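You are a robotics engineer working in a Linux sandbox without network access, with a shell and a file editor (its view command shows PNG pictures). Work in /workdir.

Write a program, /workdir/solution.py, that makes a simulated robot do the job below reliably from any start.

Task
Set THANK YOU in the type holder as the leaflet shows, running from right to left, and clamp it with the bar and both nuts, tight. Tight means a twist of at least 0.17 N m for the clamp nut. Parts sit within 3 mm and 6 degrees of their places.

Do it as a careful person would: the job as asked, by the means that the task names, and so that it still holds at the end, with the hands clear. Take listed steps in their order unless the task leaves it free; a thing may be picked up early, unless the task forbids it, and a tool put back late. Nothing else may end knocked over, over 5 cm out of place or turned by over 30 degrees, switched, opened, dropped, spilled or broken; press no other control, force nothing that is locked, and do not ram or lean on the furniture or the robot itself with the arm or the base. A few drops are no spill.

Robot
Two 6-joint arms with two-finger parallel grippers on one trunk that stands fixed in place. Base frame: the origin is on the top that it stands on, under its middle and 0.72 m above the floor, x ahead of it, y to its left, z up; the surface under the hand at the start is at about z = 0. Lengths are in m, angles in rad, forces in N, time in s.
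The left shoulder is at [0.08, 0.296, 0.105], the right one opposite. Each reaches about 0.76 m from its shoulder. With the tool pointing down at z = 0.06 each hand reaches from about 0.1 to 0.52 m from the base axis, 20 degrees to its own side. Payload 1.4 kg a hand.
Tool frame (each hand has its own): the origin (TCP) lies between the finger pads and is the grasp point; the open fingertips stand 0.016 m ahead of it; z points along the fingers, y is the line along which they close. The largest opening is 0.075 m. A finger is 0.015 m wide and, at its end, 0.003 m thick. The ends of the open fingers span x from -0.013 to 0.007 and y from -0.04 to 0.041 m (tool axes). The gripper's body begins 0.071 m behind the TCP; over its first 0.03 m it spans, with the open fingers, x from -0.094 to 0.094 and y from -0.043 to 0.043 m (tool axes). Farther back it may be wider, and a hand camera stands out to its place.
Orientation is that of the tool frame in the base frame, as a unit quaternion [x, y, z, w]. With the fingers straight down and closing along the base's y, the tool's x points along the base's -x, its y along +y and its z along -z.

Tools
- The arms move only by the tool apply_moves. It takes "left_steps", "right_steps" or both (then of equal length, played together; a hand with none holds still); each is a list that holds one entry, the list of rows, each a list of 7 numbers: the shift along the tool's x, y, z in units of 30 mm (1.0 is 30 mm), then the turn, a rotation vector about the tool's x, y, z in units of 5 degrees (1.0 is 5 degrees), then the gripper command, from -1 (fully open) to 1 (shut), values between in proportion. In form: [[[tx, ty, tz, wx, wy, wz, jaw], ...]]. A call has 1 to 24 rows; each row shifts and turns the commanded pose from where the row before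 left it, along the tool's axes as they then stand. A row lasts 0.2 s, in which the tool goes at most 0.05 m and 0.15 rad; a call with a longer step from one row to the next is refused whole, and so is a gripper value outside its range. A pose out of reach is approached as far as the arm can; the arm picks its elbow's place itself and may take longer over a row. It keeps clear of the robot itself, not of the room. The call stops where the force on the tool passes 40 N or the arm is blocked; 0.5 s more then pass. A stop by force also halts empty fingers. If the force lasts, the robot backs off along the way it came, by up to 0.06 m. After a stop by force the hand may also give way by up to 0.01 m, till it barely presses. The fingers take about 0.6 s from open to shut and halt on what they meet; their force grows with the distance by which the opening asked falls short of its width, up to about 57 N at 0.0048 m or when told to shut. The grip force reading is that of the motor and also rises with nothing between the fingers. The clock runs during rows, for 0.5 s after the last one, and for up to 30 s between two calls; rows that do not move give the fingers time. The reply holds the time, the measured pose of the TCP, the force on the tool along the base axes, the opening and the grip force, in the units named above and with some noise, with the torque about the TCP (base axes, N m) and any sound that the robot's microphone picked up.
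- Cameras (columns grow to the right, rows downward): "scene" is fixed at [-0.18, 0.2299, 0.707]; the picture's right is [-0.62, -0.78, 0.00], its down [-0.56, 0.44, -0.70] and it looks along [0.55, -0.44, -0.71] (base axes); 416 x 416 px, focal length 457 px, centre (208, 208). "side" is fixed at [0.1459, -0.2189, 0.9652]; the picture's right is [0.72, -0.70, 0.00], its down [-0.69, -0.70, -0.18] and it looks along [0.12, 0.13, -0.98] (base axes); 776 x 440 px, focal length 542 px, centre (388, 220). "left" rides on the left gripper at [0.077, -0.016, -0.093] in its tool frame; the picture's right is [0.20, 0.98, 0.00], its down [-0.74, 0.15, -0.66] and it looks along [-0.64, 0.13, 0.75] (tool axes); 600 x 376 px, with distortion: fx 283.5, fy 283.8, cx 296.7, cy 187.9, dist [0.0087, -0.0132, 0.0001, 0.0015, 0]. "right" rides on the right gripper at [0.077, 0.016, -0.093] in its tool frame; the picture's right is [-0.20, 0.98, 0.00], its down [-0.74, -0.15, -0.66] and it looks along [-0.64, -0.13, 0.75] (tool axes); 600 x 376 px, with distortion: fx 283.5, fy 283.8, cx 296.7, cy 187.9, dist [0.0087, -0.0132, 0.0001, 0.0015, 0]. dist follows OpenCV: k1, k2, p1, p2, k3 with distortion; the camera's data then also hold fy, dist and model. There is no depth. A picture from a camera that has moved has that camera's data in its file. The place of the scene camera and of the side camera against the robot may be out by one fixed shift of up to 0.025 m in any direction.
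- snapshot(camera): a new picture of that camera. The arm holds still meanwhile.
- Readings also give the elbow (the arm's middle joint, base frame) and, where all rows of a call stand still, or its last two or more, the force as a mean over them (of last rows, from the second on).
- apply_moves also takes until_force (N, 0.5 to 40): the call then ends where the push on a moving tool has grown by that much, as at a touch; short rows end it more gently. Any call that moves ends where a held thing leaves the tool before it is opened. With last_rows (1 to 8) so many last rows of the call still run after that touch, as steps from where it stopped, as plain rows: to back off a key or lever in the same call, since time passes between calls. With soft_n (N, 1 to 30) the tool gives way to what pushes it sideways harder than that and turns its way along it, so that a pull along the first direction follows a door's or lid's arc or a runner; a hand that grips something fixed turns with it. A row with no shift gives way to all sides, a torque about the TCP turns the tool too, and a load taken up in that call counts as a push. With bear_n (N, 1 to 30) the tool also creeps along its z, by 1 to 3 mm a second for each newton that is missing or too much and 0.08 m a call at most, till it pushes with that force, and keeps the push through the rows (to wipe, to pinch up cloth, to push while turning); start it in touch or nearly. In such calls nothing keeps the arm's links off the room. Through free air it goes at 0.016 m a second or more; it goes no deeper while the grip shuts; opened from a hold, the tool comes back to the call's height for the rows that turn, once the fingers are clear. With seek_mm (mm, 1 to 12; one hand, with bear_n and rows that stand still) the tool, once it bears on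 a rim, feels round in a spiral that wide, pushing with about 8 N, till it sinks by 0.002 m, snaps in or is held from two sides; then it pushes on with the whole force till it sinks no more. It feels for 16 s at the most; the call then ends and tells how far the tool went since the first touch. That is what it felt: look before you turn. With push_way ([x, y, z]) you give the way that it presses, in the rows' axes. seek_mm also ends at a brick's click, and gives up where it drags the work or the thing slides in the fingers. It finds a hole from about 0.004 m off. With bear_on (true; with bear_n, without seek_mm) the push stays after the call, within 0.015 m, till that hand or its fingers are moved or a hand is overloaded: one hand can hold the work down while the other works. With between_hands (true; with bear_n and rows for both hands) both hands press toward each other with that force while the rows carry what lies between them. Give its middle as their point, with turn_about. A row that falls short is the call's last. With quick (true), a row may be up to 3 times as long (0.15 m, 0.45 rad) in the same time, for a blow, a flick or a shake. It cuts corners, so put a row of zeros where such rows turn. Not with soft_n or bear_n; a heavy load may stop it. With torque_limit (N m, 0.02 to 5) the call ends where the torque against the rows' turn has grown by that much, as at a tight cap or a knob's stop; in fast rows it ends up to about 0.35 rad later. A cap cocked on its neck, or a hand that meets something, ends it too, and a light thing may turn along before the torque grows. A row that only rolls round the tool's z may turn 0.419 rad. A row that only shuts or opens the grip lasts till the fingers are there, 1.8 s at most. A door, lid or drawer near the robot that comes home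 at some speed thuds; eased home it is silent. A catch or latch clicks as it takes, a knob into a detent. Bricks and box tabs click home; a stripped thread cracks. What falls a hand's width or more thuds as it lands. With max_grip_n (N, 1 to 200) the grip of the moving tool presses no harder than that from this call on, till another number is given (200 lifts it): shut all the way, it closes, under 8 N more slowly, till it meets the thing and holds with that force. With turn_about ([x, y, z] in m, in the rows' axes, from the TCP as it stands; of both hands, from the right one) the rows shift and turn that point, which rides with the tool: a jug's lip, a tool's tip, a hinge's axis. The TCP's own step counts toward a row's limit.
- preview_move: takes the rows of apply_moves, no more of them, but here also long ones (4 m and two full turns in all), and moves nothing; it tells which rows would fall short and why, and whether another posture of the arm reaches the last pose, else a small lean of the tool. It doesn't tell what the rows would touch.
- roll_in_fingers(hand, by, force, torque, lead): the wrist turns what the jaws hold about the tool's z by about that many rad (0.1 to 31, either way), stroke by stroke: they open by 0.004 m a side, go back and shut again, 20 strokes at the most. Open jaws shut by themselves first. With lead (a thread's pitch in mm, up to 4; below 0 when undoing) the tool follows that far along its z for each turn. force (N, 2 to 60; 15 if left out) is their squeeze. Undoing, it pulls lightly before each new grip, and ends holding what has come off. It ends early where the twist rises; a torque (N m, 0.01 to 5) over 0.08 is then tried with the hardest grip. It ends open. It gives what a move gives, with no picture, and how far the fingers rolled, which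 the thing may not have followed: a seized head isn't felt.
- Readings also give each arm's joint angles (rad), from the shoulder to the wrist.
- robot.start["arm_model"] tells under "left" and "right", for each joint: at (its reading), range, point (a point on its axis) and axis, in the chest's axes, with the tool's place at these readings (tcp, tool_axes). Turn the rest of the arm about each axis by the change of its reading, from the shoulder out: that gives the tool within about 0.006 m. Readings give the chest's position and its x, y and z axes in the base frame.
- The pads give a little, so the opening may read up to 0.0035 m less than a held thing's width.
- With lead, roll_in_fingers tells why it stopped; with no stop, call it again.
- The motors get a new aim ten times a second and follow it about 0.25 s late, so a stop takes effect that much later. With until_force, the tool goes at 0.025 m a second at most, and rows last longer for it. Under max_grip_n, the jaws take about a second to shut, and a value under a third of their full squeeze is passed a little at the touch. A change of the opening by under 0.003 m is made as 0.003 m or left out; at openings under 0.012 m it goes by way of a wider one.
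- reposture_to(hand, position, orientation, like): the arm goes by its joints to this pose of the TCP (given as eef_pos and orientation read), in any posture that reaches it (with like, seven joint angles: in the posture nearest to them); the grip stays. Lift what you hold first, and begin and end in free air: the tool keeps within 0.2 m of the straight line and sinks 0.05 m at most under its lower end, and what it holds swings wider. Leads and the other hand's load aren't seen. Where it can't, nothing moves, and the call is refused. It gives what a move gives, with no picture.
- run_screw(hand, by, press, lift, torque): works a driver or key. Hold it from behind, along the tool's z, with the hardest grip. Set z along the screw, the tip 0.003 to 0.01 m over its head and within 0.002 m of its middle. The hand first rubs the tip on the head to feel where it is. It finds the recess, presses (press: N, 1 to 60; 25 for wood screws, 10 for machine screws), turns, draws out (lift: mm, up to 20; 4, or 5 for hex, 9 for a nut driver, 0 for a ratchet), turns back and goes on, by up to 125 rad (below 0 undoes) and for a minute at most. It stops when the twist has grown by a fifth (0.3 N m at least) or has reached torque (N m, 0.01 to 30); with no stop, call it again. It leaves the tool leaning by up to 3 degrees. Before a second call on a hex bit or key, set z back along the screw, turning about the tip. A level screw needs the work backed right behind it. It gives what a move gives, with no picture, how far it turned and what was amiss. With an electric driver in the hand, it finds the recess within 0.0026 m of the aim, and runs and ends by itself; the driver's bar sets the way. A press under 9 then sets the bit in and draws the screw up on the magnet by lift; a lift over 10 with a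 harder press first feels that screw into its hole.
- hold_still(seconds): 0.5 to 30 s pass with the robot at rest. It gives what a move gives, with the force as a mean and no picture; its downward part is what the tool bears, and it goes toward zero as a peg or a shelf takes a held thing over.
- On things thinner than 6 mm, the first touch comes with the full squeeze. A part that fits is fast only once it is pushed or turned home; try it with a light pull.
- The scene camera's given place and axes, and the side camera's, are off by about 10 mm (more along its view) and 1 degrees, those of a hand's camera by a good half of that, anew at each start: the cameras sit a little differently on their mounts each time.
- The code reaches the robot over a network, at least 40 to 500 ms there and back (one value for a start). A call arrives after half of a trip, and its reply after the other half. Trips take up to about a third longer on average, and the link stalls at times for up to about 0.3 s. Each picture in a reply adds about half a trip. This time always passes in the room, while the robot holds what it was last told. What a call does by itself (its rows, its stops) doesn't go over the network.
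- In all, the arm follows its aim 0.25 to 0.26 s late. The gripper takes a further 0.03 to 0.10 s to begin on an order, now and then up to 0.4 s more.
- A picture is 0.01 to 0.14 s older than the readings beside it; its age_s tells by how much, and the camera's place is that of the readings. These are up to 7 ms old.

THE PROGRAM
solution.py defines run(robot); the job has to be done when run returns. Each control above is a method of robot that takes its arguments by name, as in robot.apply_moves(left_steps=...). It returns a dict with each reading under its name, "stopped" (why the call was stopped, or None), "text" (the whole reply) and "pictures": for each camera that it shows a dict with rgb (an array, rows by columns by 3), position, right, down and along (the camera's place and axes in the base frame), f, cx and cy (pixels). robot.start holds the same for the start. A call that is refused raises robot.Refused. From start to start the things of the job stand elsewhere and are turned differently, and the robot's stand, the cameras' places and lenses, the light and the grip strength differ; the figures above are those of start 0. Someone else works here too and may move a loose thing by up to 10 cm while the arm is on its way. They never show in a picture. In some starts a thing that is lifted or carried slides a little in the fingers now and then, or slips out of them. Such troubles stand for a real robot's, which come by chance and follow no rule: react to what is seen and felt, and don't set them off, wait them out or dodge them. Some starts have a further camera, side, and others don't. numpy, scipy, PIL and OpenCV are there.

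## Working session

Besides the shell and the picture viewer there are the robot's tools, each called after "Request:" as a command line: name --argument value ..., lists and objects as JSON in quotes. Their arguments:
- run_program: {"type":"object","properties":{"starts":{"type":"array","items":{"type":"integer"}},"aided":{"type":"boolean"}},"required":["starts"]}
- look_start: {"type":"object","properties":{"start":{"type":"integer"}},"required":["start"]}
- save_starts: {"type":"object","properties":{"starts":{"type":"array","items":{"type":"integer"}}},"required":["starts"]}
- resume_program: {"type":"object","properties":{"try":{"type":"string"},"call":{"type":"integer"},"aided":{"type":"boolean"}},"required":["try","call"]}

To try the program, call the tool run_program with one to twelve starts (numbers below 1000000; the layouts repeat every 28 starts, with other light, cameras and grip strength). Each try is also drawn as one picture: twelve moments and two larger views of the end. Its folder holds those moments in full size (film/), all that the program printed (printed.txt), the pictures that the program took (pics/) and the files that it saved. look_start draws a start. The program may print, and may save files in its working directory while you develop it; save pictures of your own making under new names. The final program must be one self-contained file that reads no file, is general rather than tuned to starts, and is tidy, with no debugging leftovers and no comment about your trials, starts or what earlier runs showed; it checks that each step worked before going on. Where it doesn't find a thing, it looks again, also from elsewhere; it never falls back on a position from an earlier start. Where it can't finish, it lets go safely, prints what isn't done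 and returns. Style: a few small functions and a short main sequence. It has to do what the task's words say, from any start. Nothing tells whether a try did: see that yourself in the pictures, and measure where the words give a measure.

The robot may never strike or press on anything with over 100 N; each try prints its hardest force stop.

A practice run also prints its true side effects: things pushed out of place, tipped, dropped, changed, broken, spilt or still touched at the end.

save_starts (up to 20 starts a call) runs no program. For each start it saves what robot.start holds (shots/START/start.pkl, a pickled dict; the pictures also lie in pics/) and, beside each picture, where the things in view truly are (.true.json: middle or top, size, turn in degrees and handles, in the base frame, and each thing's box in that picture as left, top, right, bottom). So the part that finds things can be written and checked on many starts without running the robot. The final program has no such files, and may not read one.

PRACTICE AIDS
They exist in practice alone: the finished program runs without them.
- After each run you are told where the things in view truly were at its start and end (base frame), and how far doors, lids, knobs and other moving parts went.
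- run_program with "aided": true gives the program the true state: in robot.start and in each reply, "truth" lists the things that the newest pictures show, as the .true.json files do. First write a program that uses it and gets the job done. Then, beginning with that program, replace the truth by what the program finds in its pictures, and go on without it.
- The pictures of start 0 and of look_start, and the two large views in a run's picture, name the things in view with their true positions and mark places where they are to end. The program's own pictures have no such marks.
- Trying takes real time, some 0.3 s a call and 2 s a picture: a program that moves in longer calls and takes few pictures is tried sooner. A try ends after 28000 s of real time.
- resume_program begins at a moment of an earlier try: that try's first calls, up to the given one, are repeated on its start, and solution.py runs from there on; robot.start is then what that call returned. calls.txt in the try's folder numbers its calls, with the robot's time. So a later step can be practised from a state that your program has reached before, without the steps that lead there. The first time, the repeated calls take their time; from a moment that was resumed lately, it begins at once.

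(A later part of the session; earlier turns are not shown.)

```bash
cd /workdir && cat src/e_parts.py src/f_grips.py
```

```text
# ---------------------------------------------------------------- the parts and their recognition

def arc(x, y, a, b, turn=(0, 360)):
    return (heading(np.linspace(*turn, 13) * DEG)[:, :2] * (a, b) + (x, y)).tolist()


WIDTHS = dict(T=13, H=14.7, A=15.6, N=14.8, K=13.8, Y=13.6, O=16, U=14.3)
STROKES = dict(T=[[(-1, 1), (1, 1)], [(0, 1), (0, -1)]], H=[[(-1, -1), (-1, 1)], [(1, -1), (1, 1)], [(-1, 0), (1, 0)]],
               A=[[(-1, -1), (0, 1), (1, -1)], [(-.6, -.35), (.6, -.35)]], N=[[(-1, 1), (-1, -1), (1, 1), (1, -1)]],
               K=[[(1, -1), (1, 1)], [(-1, 1), (1, -.2)], [(-1, -1), (.35, .15)]], O=[arc(0, 0, 1, 1)],
               Y=[[(-1, 1), (0, 0), (1, 1)], [(0, 0), (0, -1)]], U=[[(-1, 1), *arc(0, -.28, 1, .72, (180, 360)), (1, 1)]])
FACE = grid(np.arange(-6, 6.1, .75), np.arange(-5.25, 10.6, .75), [22.3]) * MM
UPRIGHT, ON_SIDE, ON_END = [np.zeros(3)], [90 * DEG * EY, -90 * DEG * EY], [-90 * DEG * EX, 180 * DEG * EY, 66 * DEG * EX]


class Shape:
    """A part's solids, its edges and the turns in which it can rest. The origin is under its middle."""

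    def __init__(self, name, solids, lines, rests, step=2 * MM, marks=()):
        self.name, self.solids, self.rests = name, solids, frame(rests)
        self.edges, self.step = np.vstack([along(lines, step), *[along([line], .6 * MM) for line in marks]]), step
        self.corners = np.vstack([solid.corners for solid in solids])
        self.middle = EZ * self.corners[:, 2].max() / 2

    def shown(self, poses, view):
        """Which edge points the part itself doesn't hide."""
        eye = carry(inv(poses), view.eye[None])[..., 0, :]
        return ~np.any([solid.hides(self.edges[:, 0], eye, -.2 * MM) for solid in self.solids], 0)


def circle(x, z, radius, corners=16):
    return heading(np.linspace(0, 2 * np.pi, corners + 1)) * radius + [x, 0, z]


def type_shape(name, width, height):
    half, foot = width / 2, 9.2
    profile = [(-11.5, 0), (11.5, 0), (11.5, height), (-6.5, height), (-6.5, foot), (-11.5, foot), (-11.5, 0)]
    lines = [[(x, y, max(z, .6)) for y, z in profile] for x in (-half, half)]
    lines += list(np.swapaxes(lines, 0, 1)[:-1])
    solids = [Solid(MM * grid((-half, half), y, z)) for y, z in (((-6.5, 11.5), (0, height)), ((-11.5, 11.5), (0, foot)))]
    image = np.zeros((300, 300), np.uint8)
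    for stroke in STROKES.get(name, ()):
        cv2.polylines(image, [((np.array(stroke) * (half - 2.4, 6.35) + (15, 17.6)) * 10).round().astype(np.int32)], False, 1, 29)
    for contour in cv2.findContours(image, cv2.RETR_LIST, cv2.CHAIN_APPROX_NONE)[0]:
        lines.append([(x / 10 - 15, y / 10 - 15, 22.3) for x, y in (*contour[::16, 0], contour[0, 0])])
    shape = Shape(name, solids, [np.array(line) * MM for line in lines], UPRIGHT + ON_SIDE + ON_END)
    shape.width, shape.height = width * MM, height * MM
    shape.glyph = blur(image.astype(np.float32), 5)[tuple((FACE[:, 1::-1] / MM * 10 + 150).round().astype(int).T)]
    return shape


LETTERS = {name: type_shape(name, width, 21.2) for name, width in WIDTHS.items()}
UNREAD, SPACER = type_shape('unread letter', 14.4, 21.2), type_shape('spacer', 10, 20)
NUT_RADIUS = .0122
NUT = Shape('nut', [Solid(np.vstack([circle(0, z, NUT_RADIUS, 12)[1:] for z in (0, .008)]))],
            [circle(0, .008, NUT_RADIUS), circle(0, .0005, NUT_RADIUS), circle(0, .008, .003, 8)], UPRIGHT)
BAR = Shape('bar', [box((-.116, .116), (-.012, .012), (0, .004)), box((-.05, .05), (-.003, .003), (0, .012))],
            [outline((-.116, .116), (-.012, .012), z) for z in (0, .004)] + [outline((-.05, .05), (-.003, .003), z) for z in (.004, .0118)] +
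            [circle(x, z, .0034, 8) for x in (-.104, .104) for z in (0, .004)], UPRIGHT + [138 * DEG * EX, -138 * DEG * EX], 4 * MM,
            [[(x, -.0025, z), (x, .0025, z)] for x in (-.05, .05) for z in (.004, .0118)])


class Part:
    def __init__(self, shape, pose, score=0., support=0.):
        self.shape, self.pose, self.score, self.support = shape, pose, score, support

    @property
    def middle(self):
        return carry(self.pose, self.shape.middle[None])[0]

    @property
    def solids(self):
        return [solid.moved(self.pose) for solid in self.shape.solids]


def ground(points):
    """The height of the table, the mat or the holder under points."""
    def within(x, y):
        return (points[..., 0] > x[0]) & (points[..., 0] < x[1]) & (points[..., 1] > y[0]) & (points[..., 1] < y[1])
    return np.select([within(SLOT_X, SLOT_Y), within(HOLDER_X, HOLDER_Y), within(MAT_X, MAT_Y)], [SLOT_Z, HOLDER_Z, MAT_Z])


def sight(shape, poses, view, solids):
    """A shape's edge points and directions for each pose, and how much each counts in a view."""
    points, directions = carry(poses, shape.edges[:, 0]), shape.edges[:, 1] @ poses[..., :3, :3].swapaxes(-1, -2)
    pixels, normal, scale = view.normals(points, directions)
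    return points, directions, np.minimum(scale * shape.step / 3, 1) * shape.shown(poses, view) * view.sees(points, solids)


def refine(shape, poses, views, solids, spread, reaches=(4, 2.5, 2)):
    """Fit poses of a shape to the edges in some views; gives them as parts, the best first."""
    centring = frame(place=shape.middle)
    start = poses = poses @ centring
    stiffness = np.diag(np.asarray(spread, float) ** -2)
    for reach in reaches:
        found = []
        for view in views:
            points, directions, weights = sight(shape, poses @ inv(centring), view, solids)
            lever, places, strengths = view.hits('edges', points, directions, reach)
            found.append((twist_rows(lever, points, poses[:, None, :3, 3]), places, strengths, weights))
        rows, places, strengths, weights = (np.concatenate(column, 1) for column in zip(*found))
        step, _, support = settle(rows, places, strengths, np.geomspace(reach / 2, .7, 4), stiffness, gap(start, poses) @ stiffness, .4 * weights)
        poses = nudge(poses, step)
    if shape is NUT:
        poses = from_axes(start[:, :3, 0], poses[:, :3, 2], poses[:, :3, 3])
    scores, shares = ((support - .35) * weights).sum(1), (support * weights).sum(1) / (weights.sum(1) + 1)
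    return sorted(map(Part, [shape] * len(poses), poses @ inv(centring), scores, shares), key=lambda part: -part.score)


def resting_poses(shape, place):
    """The ways a shape can stand or lie about a place, or lean there on the mat's edge."""
    yaws = frame(np.arange(0, 360 if shape is not NUT else 1, 10)[:, None] * DEG * EZ)
    turns = (yaws @ shape.rests[:, None]).reshape(-1, 4, 4)
    around = heading(np.arange(4) * np.pi / 2)
    levels = ground(place + .014 * around)
    options = [(turns, level) for level in set(levels)]
    for out, level in zip(around, levels):
        if level < MAT_Z <= levels.max():
            options += [(frame(np.cross(EZ, out) * tilt * DEG) @ turns[:3 * len(yaws)], 0) for tilt in (22, 36)]
    poses = []
    for turns, level in options:
        shift = np.r_[place[:2], 0] - carry(turns, shape.middle[None])[:, 0]
        shift[:, 2] = level - carry(turns, shape.corners)[..., 2].min(1)
        poses.append(shifted(turns, shift))
    return np.concatenate(poses)


def search(shape, poses, shifts, views, solids, count):
    """The poses, each at its best shift, whose edges agree best with the views."""
    scores = 0
    for view in views:
        points, directions = carry(poses, shape.edges[:, 0]), shape.edges[:, 1] @ poses[:, :3, :3].swapaxes(-1, -2)
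        pixels, normal, scale = view.normals(points, directions)
        weights = np.minimum(scale * shape.step / 3, 1) * shape.shown(poses, view)
        middle = points.mean((0, 1))
        moves = (view.project(middle + shifts) - view.project(middle)).astype(np.float32)
        values = view.sample(view.field('rough'), pixels.astype(np.float32).reshape(len(poses), 1, -1, 2) + moves[:, None])
        wanted = (doubled(normal) * weights[..., None]).astype(np.float32).reshape(len(poses), -1, 1)
        scores = scores + (values.reshape(len(poses), len(shifts), -1) @ wanted)[..., 0] - .15 * weights.sum(1, keepdims=True)
    best = np.argsort(-scores.max(1))[:count]
    return shifted(poses[best], shifts[scores[best].argmax(1)])


def read(part, views, solids):
    """How well each glyph agrees with a letter's face."""
    points = carry(part.pose, FACE + grid([-.7, 0, .7], [-.7, 0, .7], [0])[:, None] * MM)
    glyphs = unit(np.array([shape.glyph - shape.glyph.mean() for shape in LETTERS.values()]))
    total, weights = 0, .15
    for view in views:
        weight = max(0, unit(view.eye - points[4, 0]) @ part.pose[:3, 2] - .2) * view.sees(points[4], solids).mean() ** 4
        face = view.sample(view.rgb[..., 1], view.project(points)).astype(float)
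        total = total + weight * (unit(face - face.mean(1, keepdims=True)) @ glyphs.T).max(0)
        weights += weight
    return total / weights


def nearest_views(views, place, solids, count=4):
    """The closest views that show the whole of a small part, from different sides."""
    probe = place + grid([-.01, .01], [-.01, .01], [0])
    views = [view for view in views if view.sees(probe, solids).all()]
    chosen = []
    while views and len(chosen) < count:
        rays = np.array([view.eye - place for view in views])
        alike = sum(np.exp(-np.linalg.norm(unit(rays) - unit(view.eye - place), axis=1) / .4) for view in chosen)
        chosen.append(views.pop(np.argmin(np.linalg.norm(rays, axis=1) * (1 + .5 * alike))))
    return chosen


LEVEL = [.004, .004, .0004, .01, .01, .15]
LOOSE = [.004, .004, .002, .12, .12, .15]


def recognise(place, views, solids):
    """The small part that best explains the views at a place."""
    shifts = grid(*[np.arange(-9, 10, 1.8) * MM] * 2, [0])
    parts = []
    for shape in (NUT, SPACER, UNREAD):
        poses = search(shape, resting_poses(shape, place), shifts, views[:3], solids, 2 if shape is NUT else 10)
        parts += refine(shape, poses, views, solids, LOOSE, (3, 2))
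    for part in [part for part in parts if part.shape is UNREAD]:
        match = read(part, views, solids)
        if match.max() > .4:
            parts += refine(list(LETTERS.values())[match.argmax()], part.pose[None], views, solids, LOOSE, (2.5, 2))
    return sorted(parts, key=lambda part: -part.score)


CELLS = grid(np.arange(-.38, .38, .002), np.arange(-.28, .25, .002), [0]).reshape(380, -1, 3)
CELLS[..., 2] = blur(np.where(ground(CELLS) > 0, .018, .008), 2)


def clutter(views, solids):
    """A map of the table that is high where the views show edges that the solids don't explain."""
    total, counts = 0, 0
    for view in views:
        known = view.field('free').copy()
        for solid in solids:
            cv2.fillConvexPoly(known, cv2.convexHull(view.project(solid.corners).round().astype(np.int32)), 0)
        for line in (outline(MAT_X, MAT_Y, z) for z in (0, MAT_Z)):
            cv2.polylines(known, [view.project(along([line], .01)[:, 0]).round().astype(np.int32)], True, 0, 3)
        pixels = view.project(CELLS)
        valid = view.sample(cv2.erode(known, np.ones((5, 5))), pixels)
        edges = view.sample(np.clip(np.linalg.norm(view.field('edges'), axis=2) - .8, 0, 1), pixels)
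        cover = blur(valid, 3)
        good = (cover > .4) & (np.linalg.norm(CELLS - view.eye, axis=2) < .36)
        total, counts = total + good * np.log(blur(edges * valid, 3) / (cover + .05) + .02), counts + good
    return blur(np.exp((total + .5 * np.log(.02)) / (counts + .5)), 1)


def peaks(values, least):
    found = (values == cv2.dilate(values, np.ones((9, 9)))) & (values > least)
    return CELLS[found][np.argsort(-values[found])]


def find_leaflet(busy):
    band = np.minimum(busy[:, CELLS[0, :, 1] > .21].max(1), .2)
    middle = CELLS[np.convolve(band, np.ones(210), 'same').argmax(), 0, 0]
    return leaflet(middle - .215, middle + .215)


def fit_bar(poses, views, solids, reaches):
    cover = [(view.sees(carry(poses[0], BAR.edges[:, 0])) / np.linalg.norm(view.eye - poses[0, :3, 3])).sum() for view in views]
    return refine(BAR, poses, [views[i] for i in np.argsort(cover)[-6:]], solids, [.02, .02, .008, .1, .1, .1], reaches)


def find_bar(busy, views, solids):
    """The bar is the longest stretch of clutter that its edges fit."""
    level, guesses, bars = np.clip(busy, 0, .15) - .06, [], []
    for yaw in np.arange(0, 180, 3) * DEG:
        x, y, _ = np.abs(grid(np.arange(-66, 67), np.arange(-66, 67), [0]) * .002 @ frame(yaw * EZ)[:3, :3]).T
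        match = cv2.filter2D(level, -1, (np.where(x < .116, 1., -1. * (x < .13)) * (y < .012)).reshape(133, 133))
        guesses += [(match[tuple(cell)], frame(yaw * EZ, CELLS[tuple(cell)])) for cell in np.argwhere(match == cv2.dilate(match, np.ones((21, 21))))]
    guesses = [guess for _, guess in sorted(guesses, key=lambda entry: -entry[0])[:200]]
    while guesses and len(bars) < 3 and not any(bar.support > .68 for bar in bars):
        guess = guesses[0]
        poses = np.array([guess @ frame(place=[0, 0, z]) @ frame(roll * DEG * EX) @ frame(place=-BAR.middle)
                          for roll in (0, 22, -22, 138, -138) for z in (-.004, .005)])
        pose = fit_bar(poses, views, solids, (12, 7, 4, 2.5))[0].pose
        bars.append(fit_bar(pose @ frame(place=np.arange(-24, 25, 6)[:, None] * MM * EX), views, solids, (6, 3, 2))[0])
        guesses = [other for other in guesses if np.abs(carry(inv(guess) @ other, [[.1, 0, 0], [-.1, 0, 0]])[:, 1]).max() > .02]
    return max(bars, key=lambda bar: bar.score)


# ---------------------------------------------------------------- grips and their planning

PINCH = .012 * EZ
PAD = MM * grid([-3.5, -.5, 2.5, 5.5], [0], [9, 12, 15])
SLACK = 5 * MM
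HOVER = .028


def skin(solid, step):
    """Points on a solid's corners and on the lines between them."""
    return np.vstack([solid.corners, along(list(itertools.combinations(solid.corners, 2)), step)[:, 0]])


def thinned(points, step):
    return points[np.unique((points / step).round(), axis=0, return_index=True)[1]]


FINGER_SKIN = np.vstack([thinned(skin(Solid(part), step), step) for part, step in zip(FINGER, (.004, .011, .016))])
BODY_SKIN = np.vstack([thinned(skin(solid, .016), .016 + .02 * i) for i, solid in enumerate([PALM, *WRIST])])
HAND_SKIN = np.vstack([*both_fingers(FINGER_SKIN, 0), BODY_SKIN])
HAND_SIDE = np.repeat([.5, -.5, 0], [len(FINGER_SKIN), len(FINGER_SKIN), len(BODY_SKIN)])[:, None] * EY


def hand_points(tools, widths):
    return carry(tools, HAND_SKIN + HAND_SIDE * np.reshape(widths, (-1, 1, 1)))


def clear_of(solids, tools, widths):
    points = hand_points(tools, widths)[:, :2 * len(FINGER_SKIN)]
    return np.min([solid.distance(points).min(1) for solid in solids], 0)


class Relief:
    """The heights of solids on a millimetre grid, widened by several margins."""

    SIZE, MARGINS = 1200, (2, 4, 7)

    def __init__(self, solids):
        heights = np.zeros((self.SIZE, self.SIZE), np.float32)
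        for solid in solids:
            i, j = np.mgrid[tuple(map(slice, self.cells(solid.corners.min(0)), np.add(self.cells(solid.corners.max(0)), 1)))]
            points = np.dstack([i - self.SIZE / 2, j - self.SIZE / 2, 0 * i]) * MM
            roof = solid.normals[:, 2] > 1e-3
            points[..., 2] = ((points @ solid.normals[roof].T + solid.offsets[roof]) / -solid.normals[roof, 2]).min(-1)
            heights[i, j] = np.maximum(heights[i, j], points[..., 2] * (solid.distance(points) < .3 * MM))
        self.layers = np.dstack([cv2.dilate(heights, cv2.getStructuringElement(cv2.MORPH_ELLIPSE, (2 * m + 1, 2 * m + 1)))
                                 for m in self.MARGINS])

    def cells(self, points):
        return tuple(np.clip(np.round(points[..., k] / MM).astype(int) + self.SIZE // 2, 0, self.SIZE - 1) for k in (0, 1))

    def headroom(self, points):
        """For each margin, how far a set of points stays above the solids."""
        return (points[..., 2:] - self.layers[self.cells(points)]).min(-2)


def pinches(shape, yaws, pitches, width, spots):
    """Grips in a shape's frame that hold it between two faces: tool poses, widths and the cost of a poor hold."""
    tools = (frame(place=MM * spots)[:, None] @ down(*(grid(yaws, pitches) * DEG).T) @ frame(place=-PINCH)).reshape(-1, 4, 4)
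    cover = np.any([solid.distance(carry(tools, PAD)) < 0 for solid in shape.solids], 0).mean(1)
    tools, cover = tools[cover > .45], cover[cover > .45]
    free = clear_of(shape.solids, tools, width + 2 * MM) > .9 * MM
    return tools[free], np.full(free.sum(), width), 2 * (1 - cover[free])


@functools.cache
def grips_of(shape):
    if shape is NUT:
        kinds = [(range(0, 360, 15), range(-40, 41, 10), 2 * NUT_RADIUS, grid([0], [0], [6.1, 7, 7.8]))]
    elif shape is BAR:
        kinds = [((0, 180), range(-40, 41, 10), .006, grid([0, -25, 25], [0], [9.6, 11]))]
    else:
        top, around = shape.height / MM, range(0, 360, 8)
        kinds = [((0, 180), around, .018, grid([-3.3, -2, -.8, .8, 2, 3.3], [2.5], top - np.array([2.5, 4, 5.5]))),
                 ((90, 270), around, shape.width, grid([0], [0, 2.5, 5], top - np.array([4.5, 9, 14])))]
    return [np.concatenate(column) for column in zip(*[pinches(shape, *kind) for kind in kinds])]


def fit_for_work(shape, tools, margin):
    """Which grips let a part be put into its final place."""
    square = np.abs(tools[:, 1, 1]) > .98
    if shape is NUT:
        return (tools[:, 2, 2] < -.99) & (np.linalg.norm(tools[:, :2, 3], axis=1) < .003) & (tools[:, 2, 3] < .021 - margin)
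    if shape is BAR:
        return square & (tools[:, 2, 2] < -.85)
    neighbour, rim = box((shape.width / 2, .03), (-.0095, .0145), (0, .023)), box((-.2, .2), (-.1, .1), (0, .0102))
    return square & (tools[:, 2, 2] < -.88) & (clear_of([neighbour, rim], tools, .018) > margin)


def lifted(tools, height):
    """Tool poses drawn upward, in the plane of the fingers."""
    closing = tools[..., :3, 1]
    return shifted(tools, unit(EZ - closing * closing[..., 2:]) * height)


def effort(arm, tools, widths, relief):
    """How awkward it is to bring the open hand to poses; infinite where it can't be done."""
    cost = np.full(len(tools), np.inf)
    able = np.flatnonzero(tools[:, 2, 2] < -.5)
    headroom = relief.headroom(hand_points(tools[able], widths[able] + 2 * SLACK))
    able, headroom = able[headroom[:, 0] > 1.2 * MM], headroom[headroom[:, 0] > 1.2 * MM]
    if len(able):
        room = arm.solve(np.stack([tools[able], lifted(tools[able], HOVER)]))[1].min(0)
        tight = (headroom < 1.2 * MM).sum(1) + np.maximum(0, 1 - headroom[:, 0] / .004) + 3 * np.maximum(0, 1 - room / .2)
        cost[able] = np.where(room > .04, tight + 2 * np.linalg.norm(tools[able, :2, 2], axis=1), np.inf)
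    return cost


def grounded(shape, turns, place):
    """Turned poses of a shape, with their middle over a place and their lowest corner on it."""
    shift = place - carry(turns, shape.middle[None])[..., 0, :]
    shift[..., 2] = place[2] - carry(turns, shape.corners)[..., 2].min(-1)
    return shifted(turns, shift)


class Stop:
    """A way to set a part down in between: the pose it comes to rest in and those it may be released in."""

    def __init__(self, arm, shape, turn, place, relief):
        tools, widths, _ = grips_of(shape)
        self.pose = grounded(shape, turn, place)
        leans = np.vstack([np.zeros(3), EX, -EX, EY, -EY])[:5 if turn[2, 2] > .99 else 1] * 13 * DEG
        self.releases = grounded(shape, turn @ frame(leans), place)
        self.penalties = 1.5 * np.any(leans, axis=1)
        costs = np.array([effort(arm, pose @ tools, widths, relief) for pose in self.releases])
        self.taking, self.leaving, self.rest = costs[0], (costs + self.penalties[:, None]).min(0), np.inf


def weigh_stops(stops, finishing, holds):
    """The cost of getting a part to its place from each grip, by way of as many stops as it takes."""
    onward = finishing
    for _ in range(3):
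        for stop in stops:
            stop.rest = 4 + (stop.taking + holds + onward).min()
        onward = np.min([finishing] + [stop.leaving + stop.rest for stop in stops], 0)
    return onward
```

```bash
cd /workdir && cat src/g_bench.py src/h_hands.py src/i_job.py; cat dev/exp3.py; cat dev/build.py dev/wrap.py dev/o.sh
```

```text
# ---------------------------------------------------------------- what lies on the table

FIXED = [HOLDER, *RESTS, *STUDS]
TABLE = grid(np.arange(-.32, .33, .03), np.arange(-.23, .22, .03), [.015])


class Bench:
    """The arm and what it knows of the table."""

    def __init__(self, arm):
        self.arm, self.parts = arm, []

    def solids(self, but=None):
        return FIXED + [solid for part in self.parts if part is not but for solid in part.solids]

    def relief(self, but=None):
        return Relief([MAT, *self.solids(but), *self.arm.walls])

    def survey(self, views):
        arm = self.arm
        targets = grid(np.linspace(-.27, .27, 7), np.linspace(-.17, .17, 5), [.015])
        views = views + take_views(arm, choose_views(arm, targets, TABLE, .21, 16, views))
        busy = clutter(views, FIXED)
        arm.walls[0] = find_leaflet(busy)
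        mask = np.all([solid.distance(CELLS) > .01 for solid in arm.walls], 0)
        self.parts = [fit_bar(frame(place=[[0, .12, .018]]), views, FIXED, (6, 3, 2))[0]]
        for place in peaks(clutter(views, self.solids()) * mask, .07):
            near = nearest_views(views, place, FIXED)
            if near and len(self.parts) < 14 and all(np.linalg.norm(part.middle - place) > .016 for part in self.parts):
                part = recognise(place, near, self.solids())[0]
                print(part.shape.name, part.middle * 1000, round(part.score), round(part.support, 2))  #DEV
                if part.score > 35 and part.support > .5:
                    self.parts.append(part)

    def sight(self, part, view):
        """Correct a part's pose by a close view."""
        turns = nudge(np.tile(part.pose, (7, 1, 1)), np.outer(np.arange(-3, 4) * 6 * DEG * (part.shape is not NUT), np.eye(6)[5]))
        solids = self.solids(part)
        poses = search(part.shape, turns, grid(*[np.arange(-8, 9) * MM] * 2, [0]), [view], solids, 2)
        found = refine(part.shape, np.vstack([poses, part.pose[None]]), [view], solids, LEVEL)[0]
        print('sight', part.shape.name, gap(found.pose, part.pose) * np.repeat([1000, 57.3], 3), round(found.score), round(found.support, 2), round(view.support, 2))  #DEV
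        if found.support < .45:
            raise Trouble(f'the {part.shape.name} is not where it was')
        part.pose = found.pose


# ---------------------------------------------------------------- picking and placing

ROUGHLY, CLOSELY = MM * np.array([[2.5, 2.5, 3, 30, 30, 30], [1.2, 1.2, 1, 25, 25, 25]])
FIRM = np.array([1, .5, .5, 20, 10, 20]) * MM
SLID = np.array([3, .5, 2, 30, 150, 30]) * MM


def hold_of(arm, part, grip):
    """Look at the held part; gives the tool's pose on it, allowing for a slide in the fingers."""
    view = copy.copy(look(arm))
    view.pose = view.mount
    slides = np.zeros((35, 6))
    slides[:, [0, 4]] = grid(np.arange(-3, 4) * .002, [0, -.12, .12, -.3, .3])
    firm = refine(part.shape, inv(grip)[None], [view], [], FIRM * (1 if part.shape is BAR else [1, 1, 1, 1, 4, 1]), (3, 2))[0]
    slid = refine(part.shape, nudge(np.tile(inv(grip), (35, 1, 1)), slides), [view], [], SLID, (5, 3, 2))[0]
    found = slid if slid.score > 1.15 * firm.score + 1 else firm
    print('hold', part.shape.name, gap(found.pose, inv(grip)) * np.repeat([1000, 57.3], 3), round(firm.score), round(slid.score), round(found.support, 2), arm.width)  #DEV
    if arm.width < 2 * MM or found.support < .35:
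        raise Trouble(f'the {part.shape.name} is not in the hand')
    return inv(found.pose)


def grasp(bench, part, grip, width):
    """Pick a part up; gives the tool's pose on it."""
    arm = bench.arm
    arm.opening = width + 2 * SLACK
    hover, low = arm.solve(np.stack([lifted(part.pose @ grip, HOVER), part.pose @ grip]))[0]
    travel(arm, hover, then=[low])
    bench.sight(part, look(arm))
    arm.reach(lifted(part.pose @ grip, .012), ROUGHLY)
    bench.sight(part, look(arm))
    arm.reach(part.pose @ grip, CLOSELY)
    arm.grip(0)
    grip = inv(part.pose) @ arm.tool
    arm.follow(shifted(arm.tool, HOVER * EZ))
    return hold_of(arm, part, grip)


def load_of(part, grip):
    return [carry(inv(grip), part.shape.corners)]


def let_go(arm, slack=4 * MM):
    arm.grip(arm.width + 2 * slack)
    arm.follow(lifted(arm.tool, HOVER))


def set_down(arm, part, grip, release, rest):
    """Put the held part on the mat."""
    travel(arm, arm.solve(shifted(release, .02 * EZ) @ grip)[0], load_of(part, grip))
    grip = hold_of(arm, part, grip)
    arm.reach(shifted(release, .005 * EZ) @ grip, ROUGHLY)
    arm.follow(shifted(release, -MM * EZ) @ grip)
    let_go(arm)
    part.pose = rest


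def free_place(bench, part):
    """The roomiest place for a small part between the holder and the mat's far edge."""
    places = grid(np.arange(-.2, .21, .01), np.arange(.065, .15, .01), [MAT_Z])
    room = np.min([solid.distance(places + .006 * EZ) for solid in bench.solids(part)], 0)
    return places[np.argmax(np.minimum(room, .035) - .05 * np.linalg.norm(places - [0, .07, 0], axis=1))]


def finishing(arm, shape, goals, tools, widths, margin):
    """For each goal and grip, the effort of putting a part there."""
    relief, fit = Relief(arm.walls), fit_for_work(shape, tools, margin)
    return np.array([np.where(fit, effort(arm, goal @ tools, widths, relief), np.inf) for goal in goals])


def fetch(bench, part, goals):
    """Get a part into the hand so that it can be put at one of the goals, regripping as needed.

    Gives the tool's pose on the part, and the goal.
    """
    arm, shape = bench.arm, part.shape
    tools, widths, holds = grips_of(shape)
    onward, stops = finishing(arm, shape, goals, tools, widths, 1.5 * MM).min(0), []
    for _ in range(5):
        relief = bench.relief(part)
        taking = effort(arm, part.pose @ tools, widths, relief) + holds
        if not stops and (taking + onward).min() > 5:
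            stops = stops_for(bench, part, relief)
            onward = weigh_stops(stops, onward, holds)
        best = np.argmin(taking + onward)
        print('fetch', shape.name, 'cost', taking[best], onward[best], 'tool z', (part.pose @ tools[best])[:3, 2], tools[best][:3, 3] * 1000)  #DEV
        if not np.isfinite(taking[best] + onward[best]):
            raise Trouble(f'there is no way to grip the {shape.name}')
        grip = grasp(bench, part, tools[best], widths[best])
        costs = finishing(arm, shape, goals, grip[None], widths[[best]], 0)[:, 0]
        if np.isfinite(costs).any():
            return grip, goals[costs.argmin()]
        if not stops:
            stops = stops_for(bench, part, relief)
            onward = weigh_stops(stops, onward, holds)
        options = [(cost + stop.rest, release, stop.pose) for stop in stops for cost, release in
                   zip(effort(arm, stop.releases @ grip, np.full(5, widths[best]), relief) + stop.penalties, stop.releases)]
        set_down(arm, part, grip, *min(options, key=lambda option: option[0])[1:])
    raise Trouble(f'the {shape.name} could not be gripped well')


def stops_for(bench, part, relief):
    place, rests = free_place(bench, part), part.shape.rests[:1 if part.pose[2, 2] > .7 else 4]
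    return [Stop(bench.arm, part.shape, frame(yaw * DEG * EZ) @ rest, place, relief) for rest in rests for yaw in range(0, 360, 30)]


# ---------------------------------------------------------------- the job

ROW = [SPACER, *map(LETTERS.get, 'THANK'), SPACER, *map(LETTERS.get, 'YOU'), SPACER]
ROW_X = SLOT_X[1] - np.cumsum([shape.width for shape in ROW]) + [shape.width / 2 for shape in ROW]


def seat_type(bench, part, x, last):
    """Tip a type into the slot foot first, square it on the wall, and push it up to its neighbour."""
    arm = bench.arm
    grip, goal = fetch(bench, part, [frame(place=[x, np.mean(SLOT_Y), SLOT_Z])])

    def tool(along_slot, off_wall, over_rim, tilt=0):
        foot = np.array([x, SLOT_Y[0], HOLDER_Z]) + MM * np.array([along_slot, off_wall, over_rim])
        return frame(tilt * DEG * EX, foot) @ frame(place=.0115 * EY) @ grip

    travel(arm, arm.solve(tool(-6, 3, 18, 12))[0], load_of(part, grip))
    grip = hold_of(arm, part, grip)
    arm.reach(tool(-6, 3, 3, 12), CLOSELY)
    grip = hold_of(arm, part, grip)
    side = 1 if last else -6
    if last:
        arm.follow(tool(2, 3, 3, 12))
    for step in ((side, 3, -3.5, 12), (side, -2, -3.5, 12), (side, -1.5, -4, 0), (side, -.5, -8, 0), (3, 0, -8, 0), (0, 0, -9.5, 0)):
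        arm.follow(tool(*step))
        print(' step', step, gap(arm.tool, tool(*step)) * np.repeat([1000, 57.3], 3), arm.reading('ft_force'))  #DEV
    let_go(arm)
    part.pose = goal
    bench.sight(part, look(arm))


def peck(arm, entry, leeway, depth):
    """Hover over the tool pose at which a hole meets its stud, then sink on the shoulder alone, which keeps the aim."""
    posture = arm.postures(entry)
    rise = np.eye(6)[1] / arm.slopes(posture)[1, 2]
    arm.reach(arm.tool_at(posture + .004 * rise), leeway, 8)
    arm.swing(arm.posture + (entry[2, 3] - depth - arm.tool[2, 3]) * rise, free=False, pace=.1)


def lay_bar(bench, bar):
    """Lower the bar over both studs."""
    arm = bench.arm
    grip, goal = fetch(bench, bar, frame(np.outer([0, np.pi], EZ), [0, STUD_Y, HOLDER_Z]))
    travel(arm, arm.solve(shifted(goal, .03 * EZ) @ grip)[0], load_of(bar, grip))
    for _ in range(12):
        arm.follow(shifted(goal, .018 * EZ) @ grip)
        seen = hold_of(arm, bar, grip)
        peck(arm, shifted(goal, .012 * EZ) @ seen, MM * np.array([.8, .8, 2.5, 20, 10, 7]), .007)
        holes = carry(arm.tool @ inv(seen), [[.104, 0, 0], [-.104, 0, 0]])
        print('holes', (holes - carry(goal, [[.104, 0, 0], [-.104, 0, 0]])).ravel() * 1000)  #DEV
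        if holes[:, 2].max() < STUD_Z - .003:
            break
    else:
        raise Trouble('the bar does not go over the studs')
    arm.follow(shifted(goal, -MM * EZ) @ seen)
    let_go(arm, 3 * MM)
    bar.pose = goal
    bench.sight(bar, look(arm))


def run(robot):
    arm, views = prepare(robot)
    bench = Bench(arm)
    bench.survey(views)
    for k, (shape, x) in enumerate(zip(ROW, ROW_X)):
        checkpoint(bench, k)  #DEV
        part = min((part for part in bench.parts if part.shape is shape and ground(part.middle) != SLOT_Z), key=lambda part: np.linalg.norm(part.middle))
        seat_type(bench, part, x, k == len(ROW) - 1)
def show(p): return gap(p,np.eye(4))*np.repeat([1000,57.3],3)
def run(robot):
    bench=restore(robot,'/workdir/runs/022_start7/state_nutheld.pkl');arm=bench.arm
    nut=[p for p in bench.parts if p.shape is NUT][1]
    grip,goal=_pk.load(open('/workdir/runs/022_start7/grip.pkl','rb'))
    arm.follow(shifted(goal,.007*EZ)@grip);grip=hold_of(arm,nut,grip)
    peck(arm,goal@grip,MM*np.array([.7,.7,2.5,25,25,100]),.005)
    z=.0403;wide=2*NUT_RADIUS+.009
    arm.grip(wide)
    yaws=np.arange(360,0,-15)*DEG
    q,room=arm.solve(shifted(down(yaws),[.104,STUD_Y,.056]));yaws=yaws[room>.15][np.argsort(q[room>.15,5])];print(yaws/DEG)
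    def ring(ys,z0,z1):
        T=down(ys);T[:,:3,3]=[.104,STUD_Y,0];T[:,2,3]=np.linspace(z0,z1,len(ys))+.018;return arm.solve(T)[0]
    seated=0
    for k in range(18):
        back=ring(yaws[::-1],z+.001,z+.001);arm.swing(*back[back[:,5]<arm.joints[5]-.05] if k or 1 else back)
        v=look(arm);p=refine(NUT,frame(place=[[.104,STUD_Y,h] for h in np.arange(.034,.041,.001)]),[v],[],[.0003,.0003,.002,.01,.01,.1])[0];z=p.pose[2,3]
        arm.reach(arm.tool_at(ring(yaws[:1],z,z)[0]),CLOSELY)
        arm.grip(0,10);w=arm.width,arm.reading('grip_force')
        fw=ring(yaws,z-.0005,z-.001);arm.swing(*fw[1:],free=False)
        tq=arm.reading('wrist_torque')[2]
        print(k,'nut',p.pose[:3,3]*1000,round(p.support,2),w,'torque',tq,'lag',(arm.aim-arm.joints)[5]/DEG,'miss',gap(arm.tool,arm.tool_at(fw[-1]))[:3]*1000,arm.reading('ft_force'),[k for k in arm.reply if 'sound' in k or 'heard' in k])
        arm.grip(wide)
        seated+=abs(tq)>.16
        if seated>1:break
    back=ring(yaws[::-1],z+.001,z+.001)[:5];arm.swing(*back[1:]);arm.reach(arm.tool_at(ring(yaws[-5:-4],z,z)[0]),CLOSELY);arm.grip(0)
    for k in range(12):
        arm.play([arm.aim+1.*DEG*np.eye(6)[5]]);tq=arm.reading('wrist_torque')[2]
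        print('tight',tq,arm.joints[5]/DEG,(arm.aim-arm.joints)[5]/DEG)
        if abs(tq)>.4:break
    let_go(arm);look(arm)
import sys,glob,re
src=''.join(open(f).read() for f in sorted(glob.glob('/workdir/src/*.py')))
open('/workdir/dev/main.py','w').write(src+'\ndef checkpoint(*a):pass\n')
clean=''.join(l for l in src.splitlines(True) if not l.rstrip().endswith('#DEV'))
mode=sys.argv[1] if len(sys.argv)>1 else 'main'
if mode=='final': open('/workdir/solution.py','w').write(clean)
elif mode!='none':
    exp='' if mode=='main' else open(f'/workdir/dev/{mode}.py').read()
    wrap=open('/workdir/dev/wrap.py').read()
    open('/workdir/solution.py','w').write(src+'\n'+exp+'\n'+wrap)
print(len(clean.splitlines()),'lines')
import pickle as _pk, sys as _sys, time as _time, traceback as _tb
class _Logged:
    def __init__(s,robot):
        s._r=robot;s.start=robot.start;s.Refused=robot.Refused;s._f=open('log.pkl','wb');s.n=0;s._put('start',{},robot.start)
    def _put(s,name,kw,r):
        if isinstance(r,dict) and r.get('pictures') and name!='start':
            r=dict(r);r['pictures']={c:{k:v for k,v in p.items() if k!='rgb'} for c,p in r['pictures'].items()}
        _pk.dump((name,kw,r),s._f);s._f.flush()
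    def __getattr__(s,name):
        def call(**kw):
            s.n+=1
            try: r=getattr(s._r,name)(**kw)
            except s.Refused as e:
                s._put(name,kw,str(e));raise
            s._put(name,kw,r);return r
        return call
_run=run
def run(robot):
    cv2.setNumThreads(1)
    lg=_Logged(robot);out=_sys.stdout;f=open('out.txt','w',buffering=1)
    class Tee:
        fresh=True
        def write(s,t):
            f.write((f'[{lg.n}] ' if s.fresh else '')+t);s.fresh=t.endswith('\n')
        def flush(s): pass
    _sys.stdout=Tee();t=_time.time()
    np.set_printoptions(suppress=True,linewidth=200,precision=2)
    try: _run(lg)
    except Exception: f.write(_tb.format_exc());out.write(_tb.format_exc()[-600:])
    finally:
        _sys.stdout=out;f.close();print('real',round(_time.time()-t),'cpu',round(_time.process_time()),'|',open('out.txt').read().strip().split('\n')[-1][:200])
_SH={s.name:s for s in [*LETTERS.values(),UNREAD,SPACER,NUT,BAR]}
def checkpoint(bench,tag):
    class P(_pk.Pickler):
        def persistent_id(s,o): return 'robot' if isinstance(o,_Logged) else o.name if isinstance(o,Shape) else o.__name__ if isinstance(o,type) and globals().get(o.__name__) is o and o is not Rotation else None
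    with open(f'state_{tag}.pkl','wb') as f:P(f).dump(bench)
    print('CHECKPOINT',tag,'call',bench.arm.robot.n,'t',bench.arm.reply.get('time_s'))
def restore(robot,path):
    class U(_pk.Unpickler):
        def persistent_load(s,k): return robot if k=='robot' else _SH.get(k) or globals()[k]
    return U(open(path,'rb')).load()
#!/bin/bash
# o.sh RUN : compact out.txt
cat /workdir/runs/$1*/out.txt | cut -c1-${2:-200} | awk '/  miss/{m=$0;n++;next} {if(n)print n,m;n=0;print}'
```

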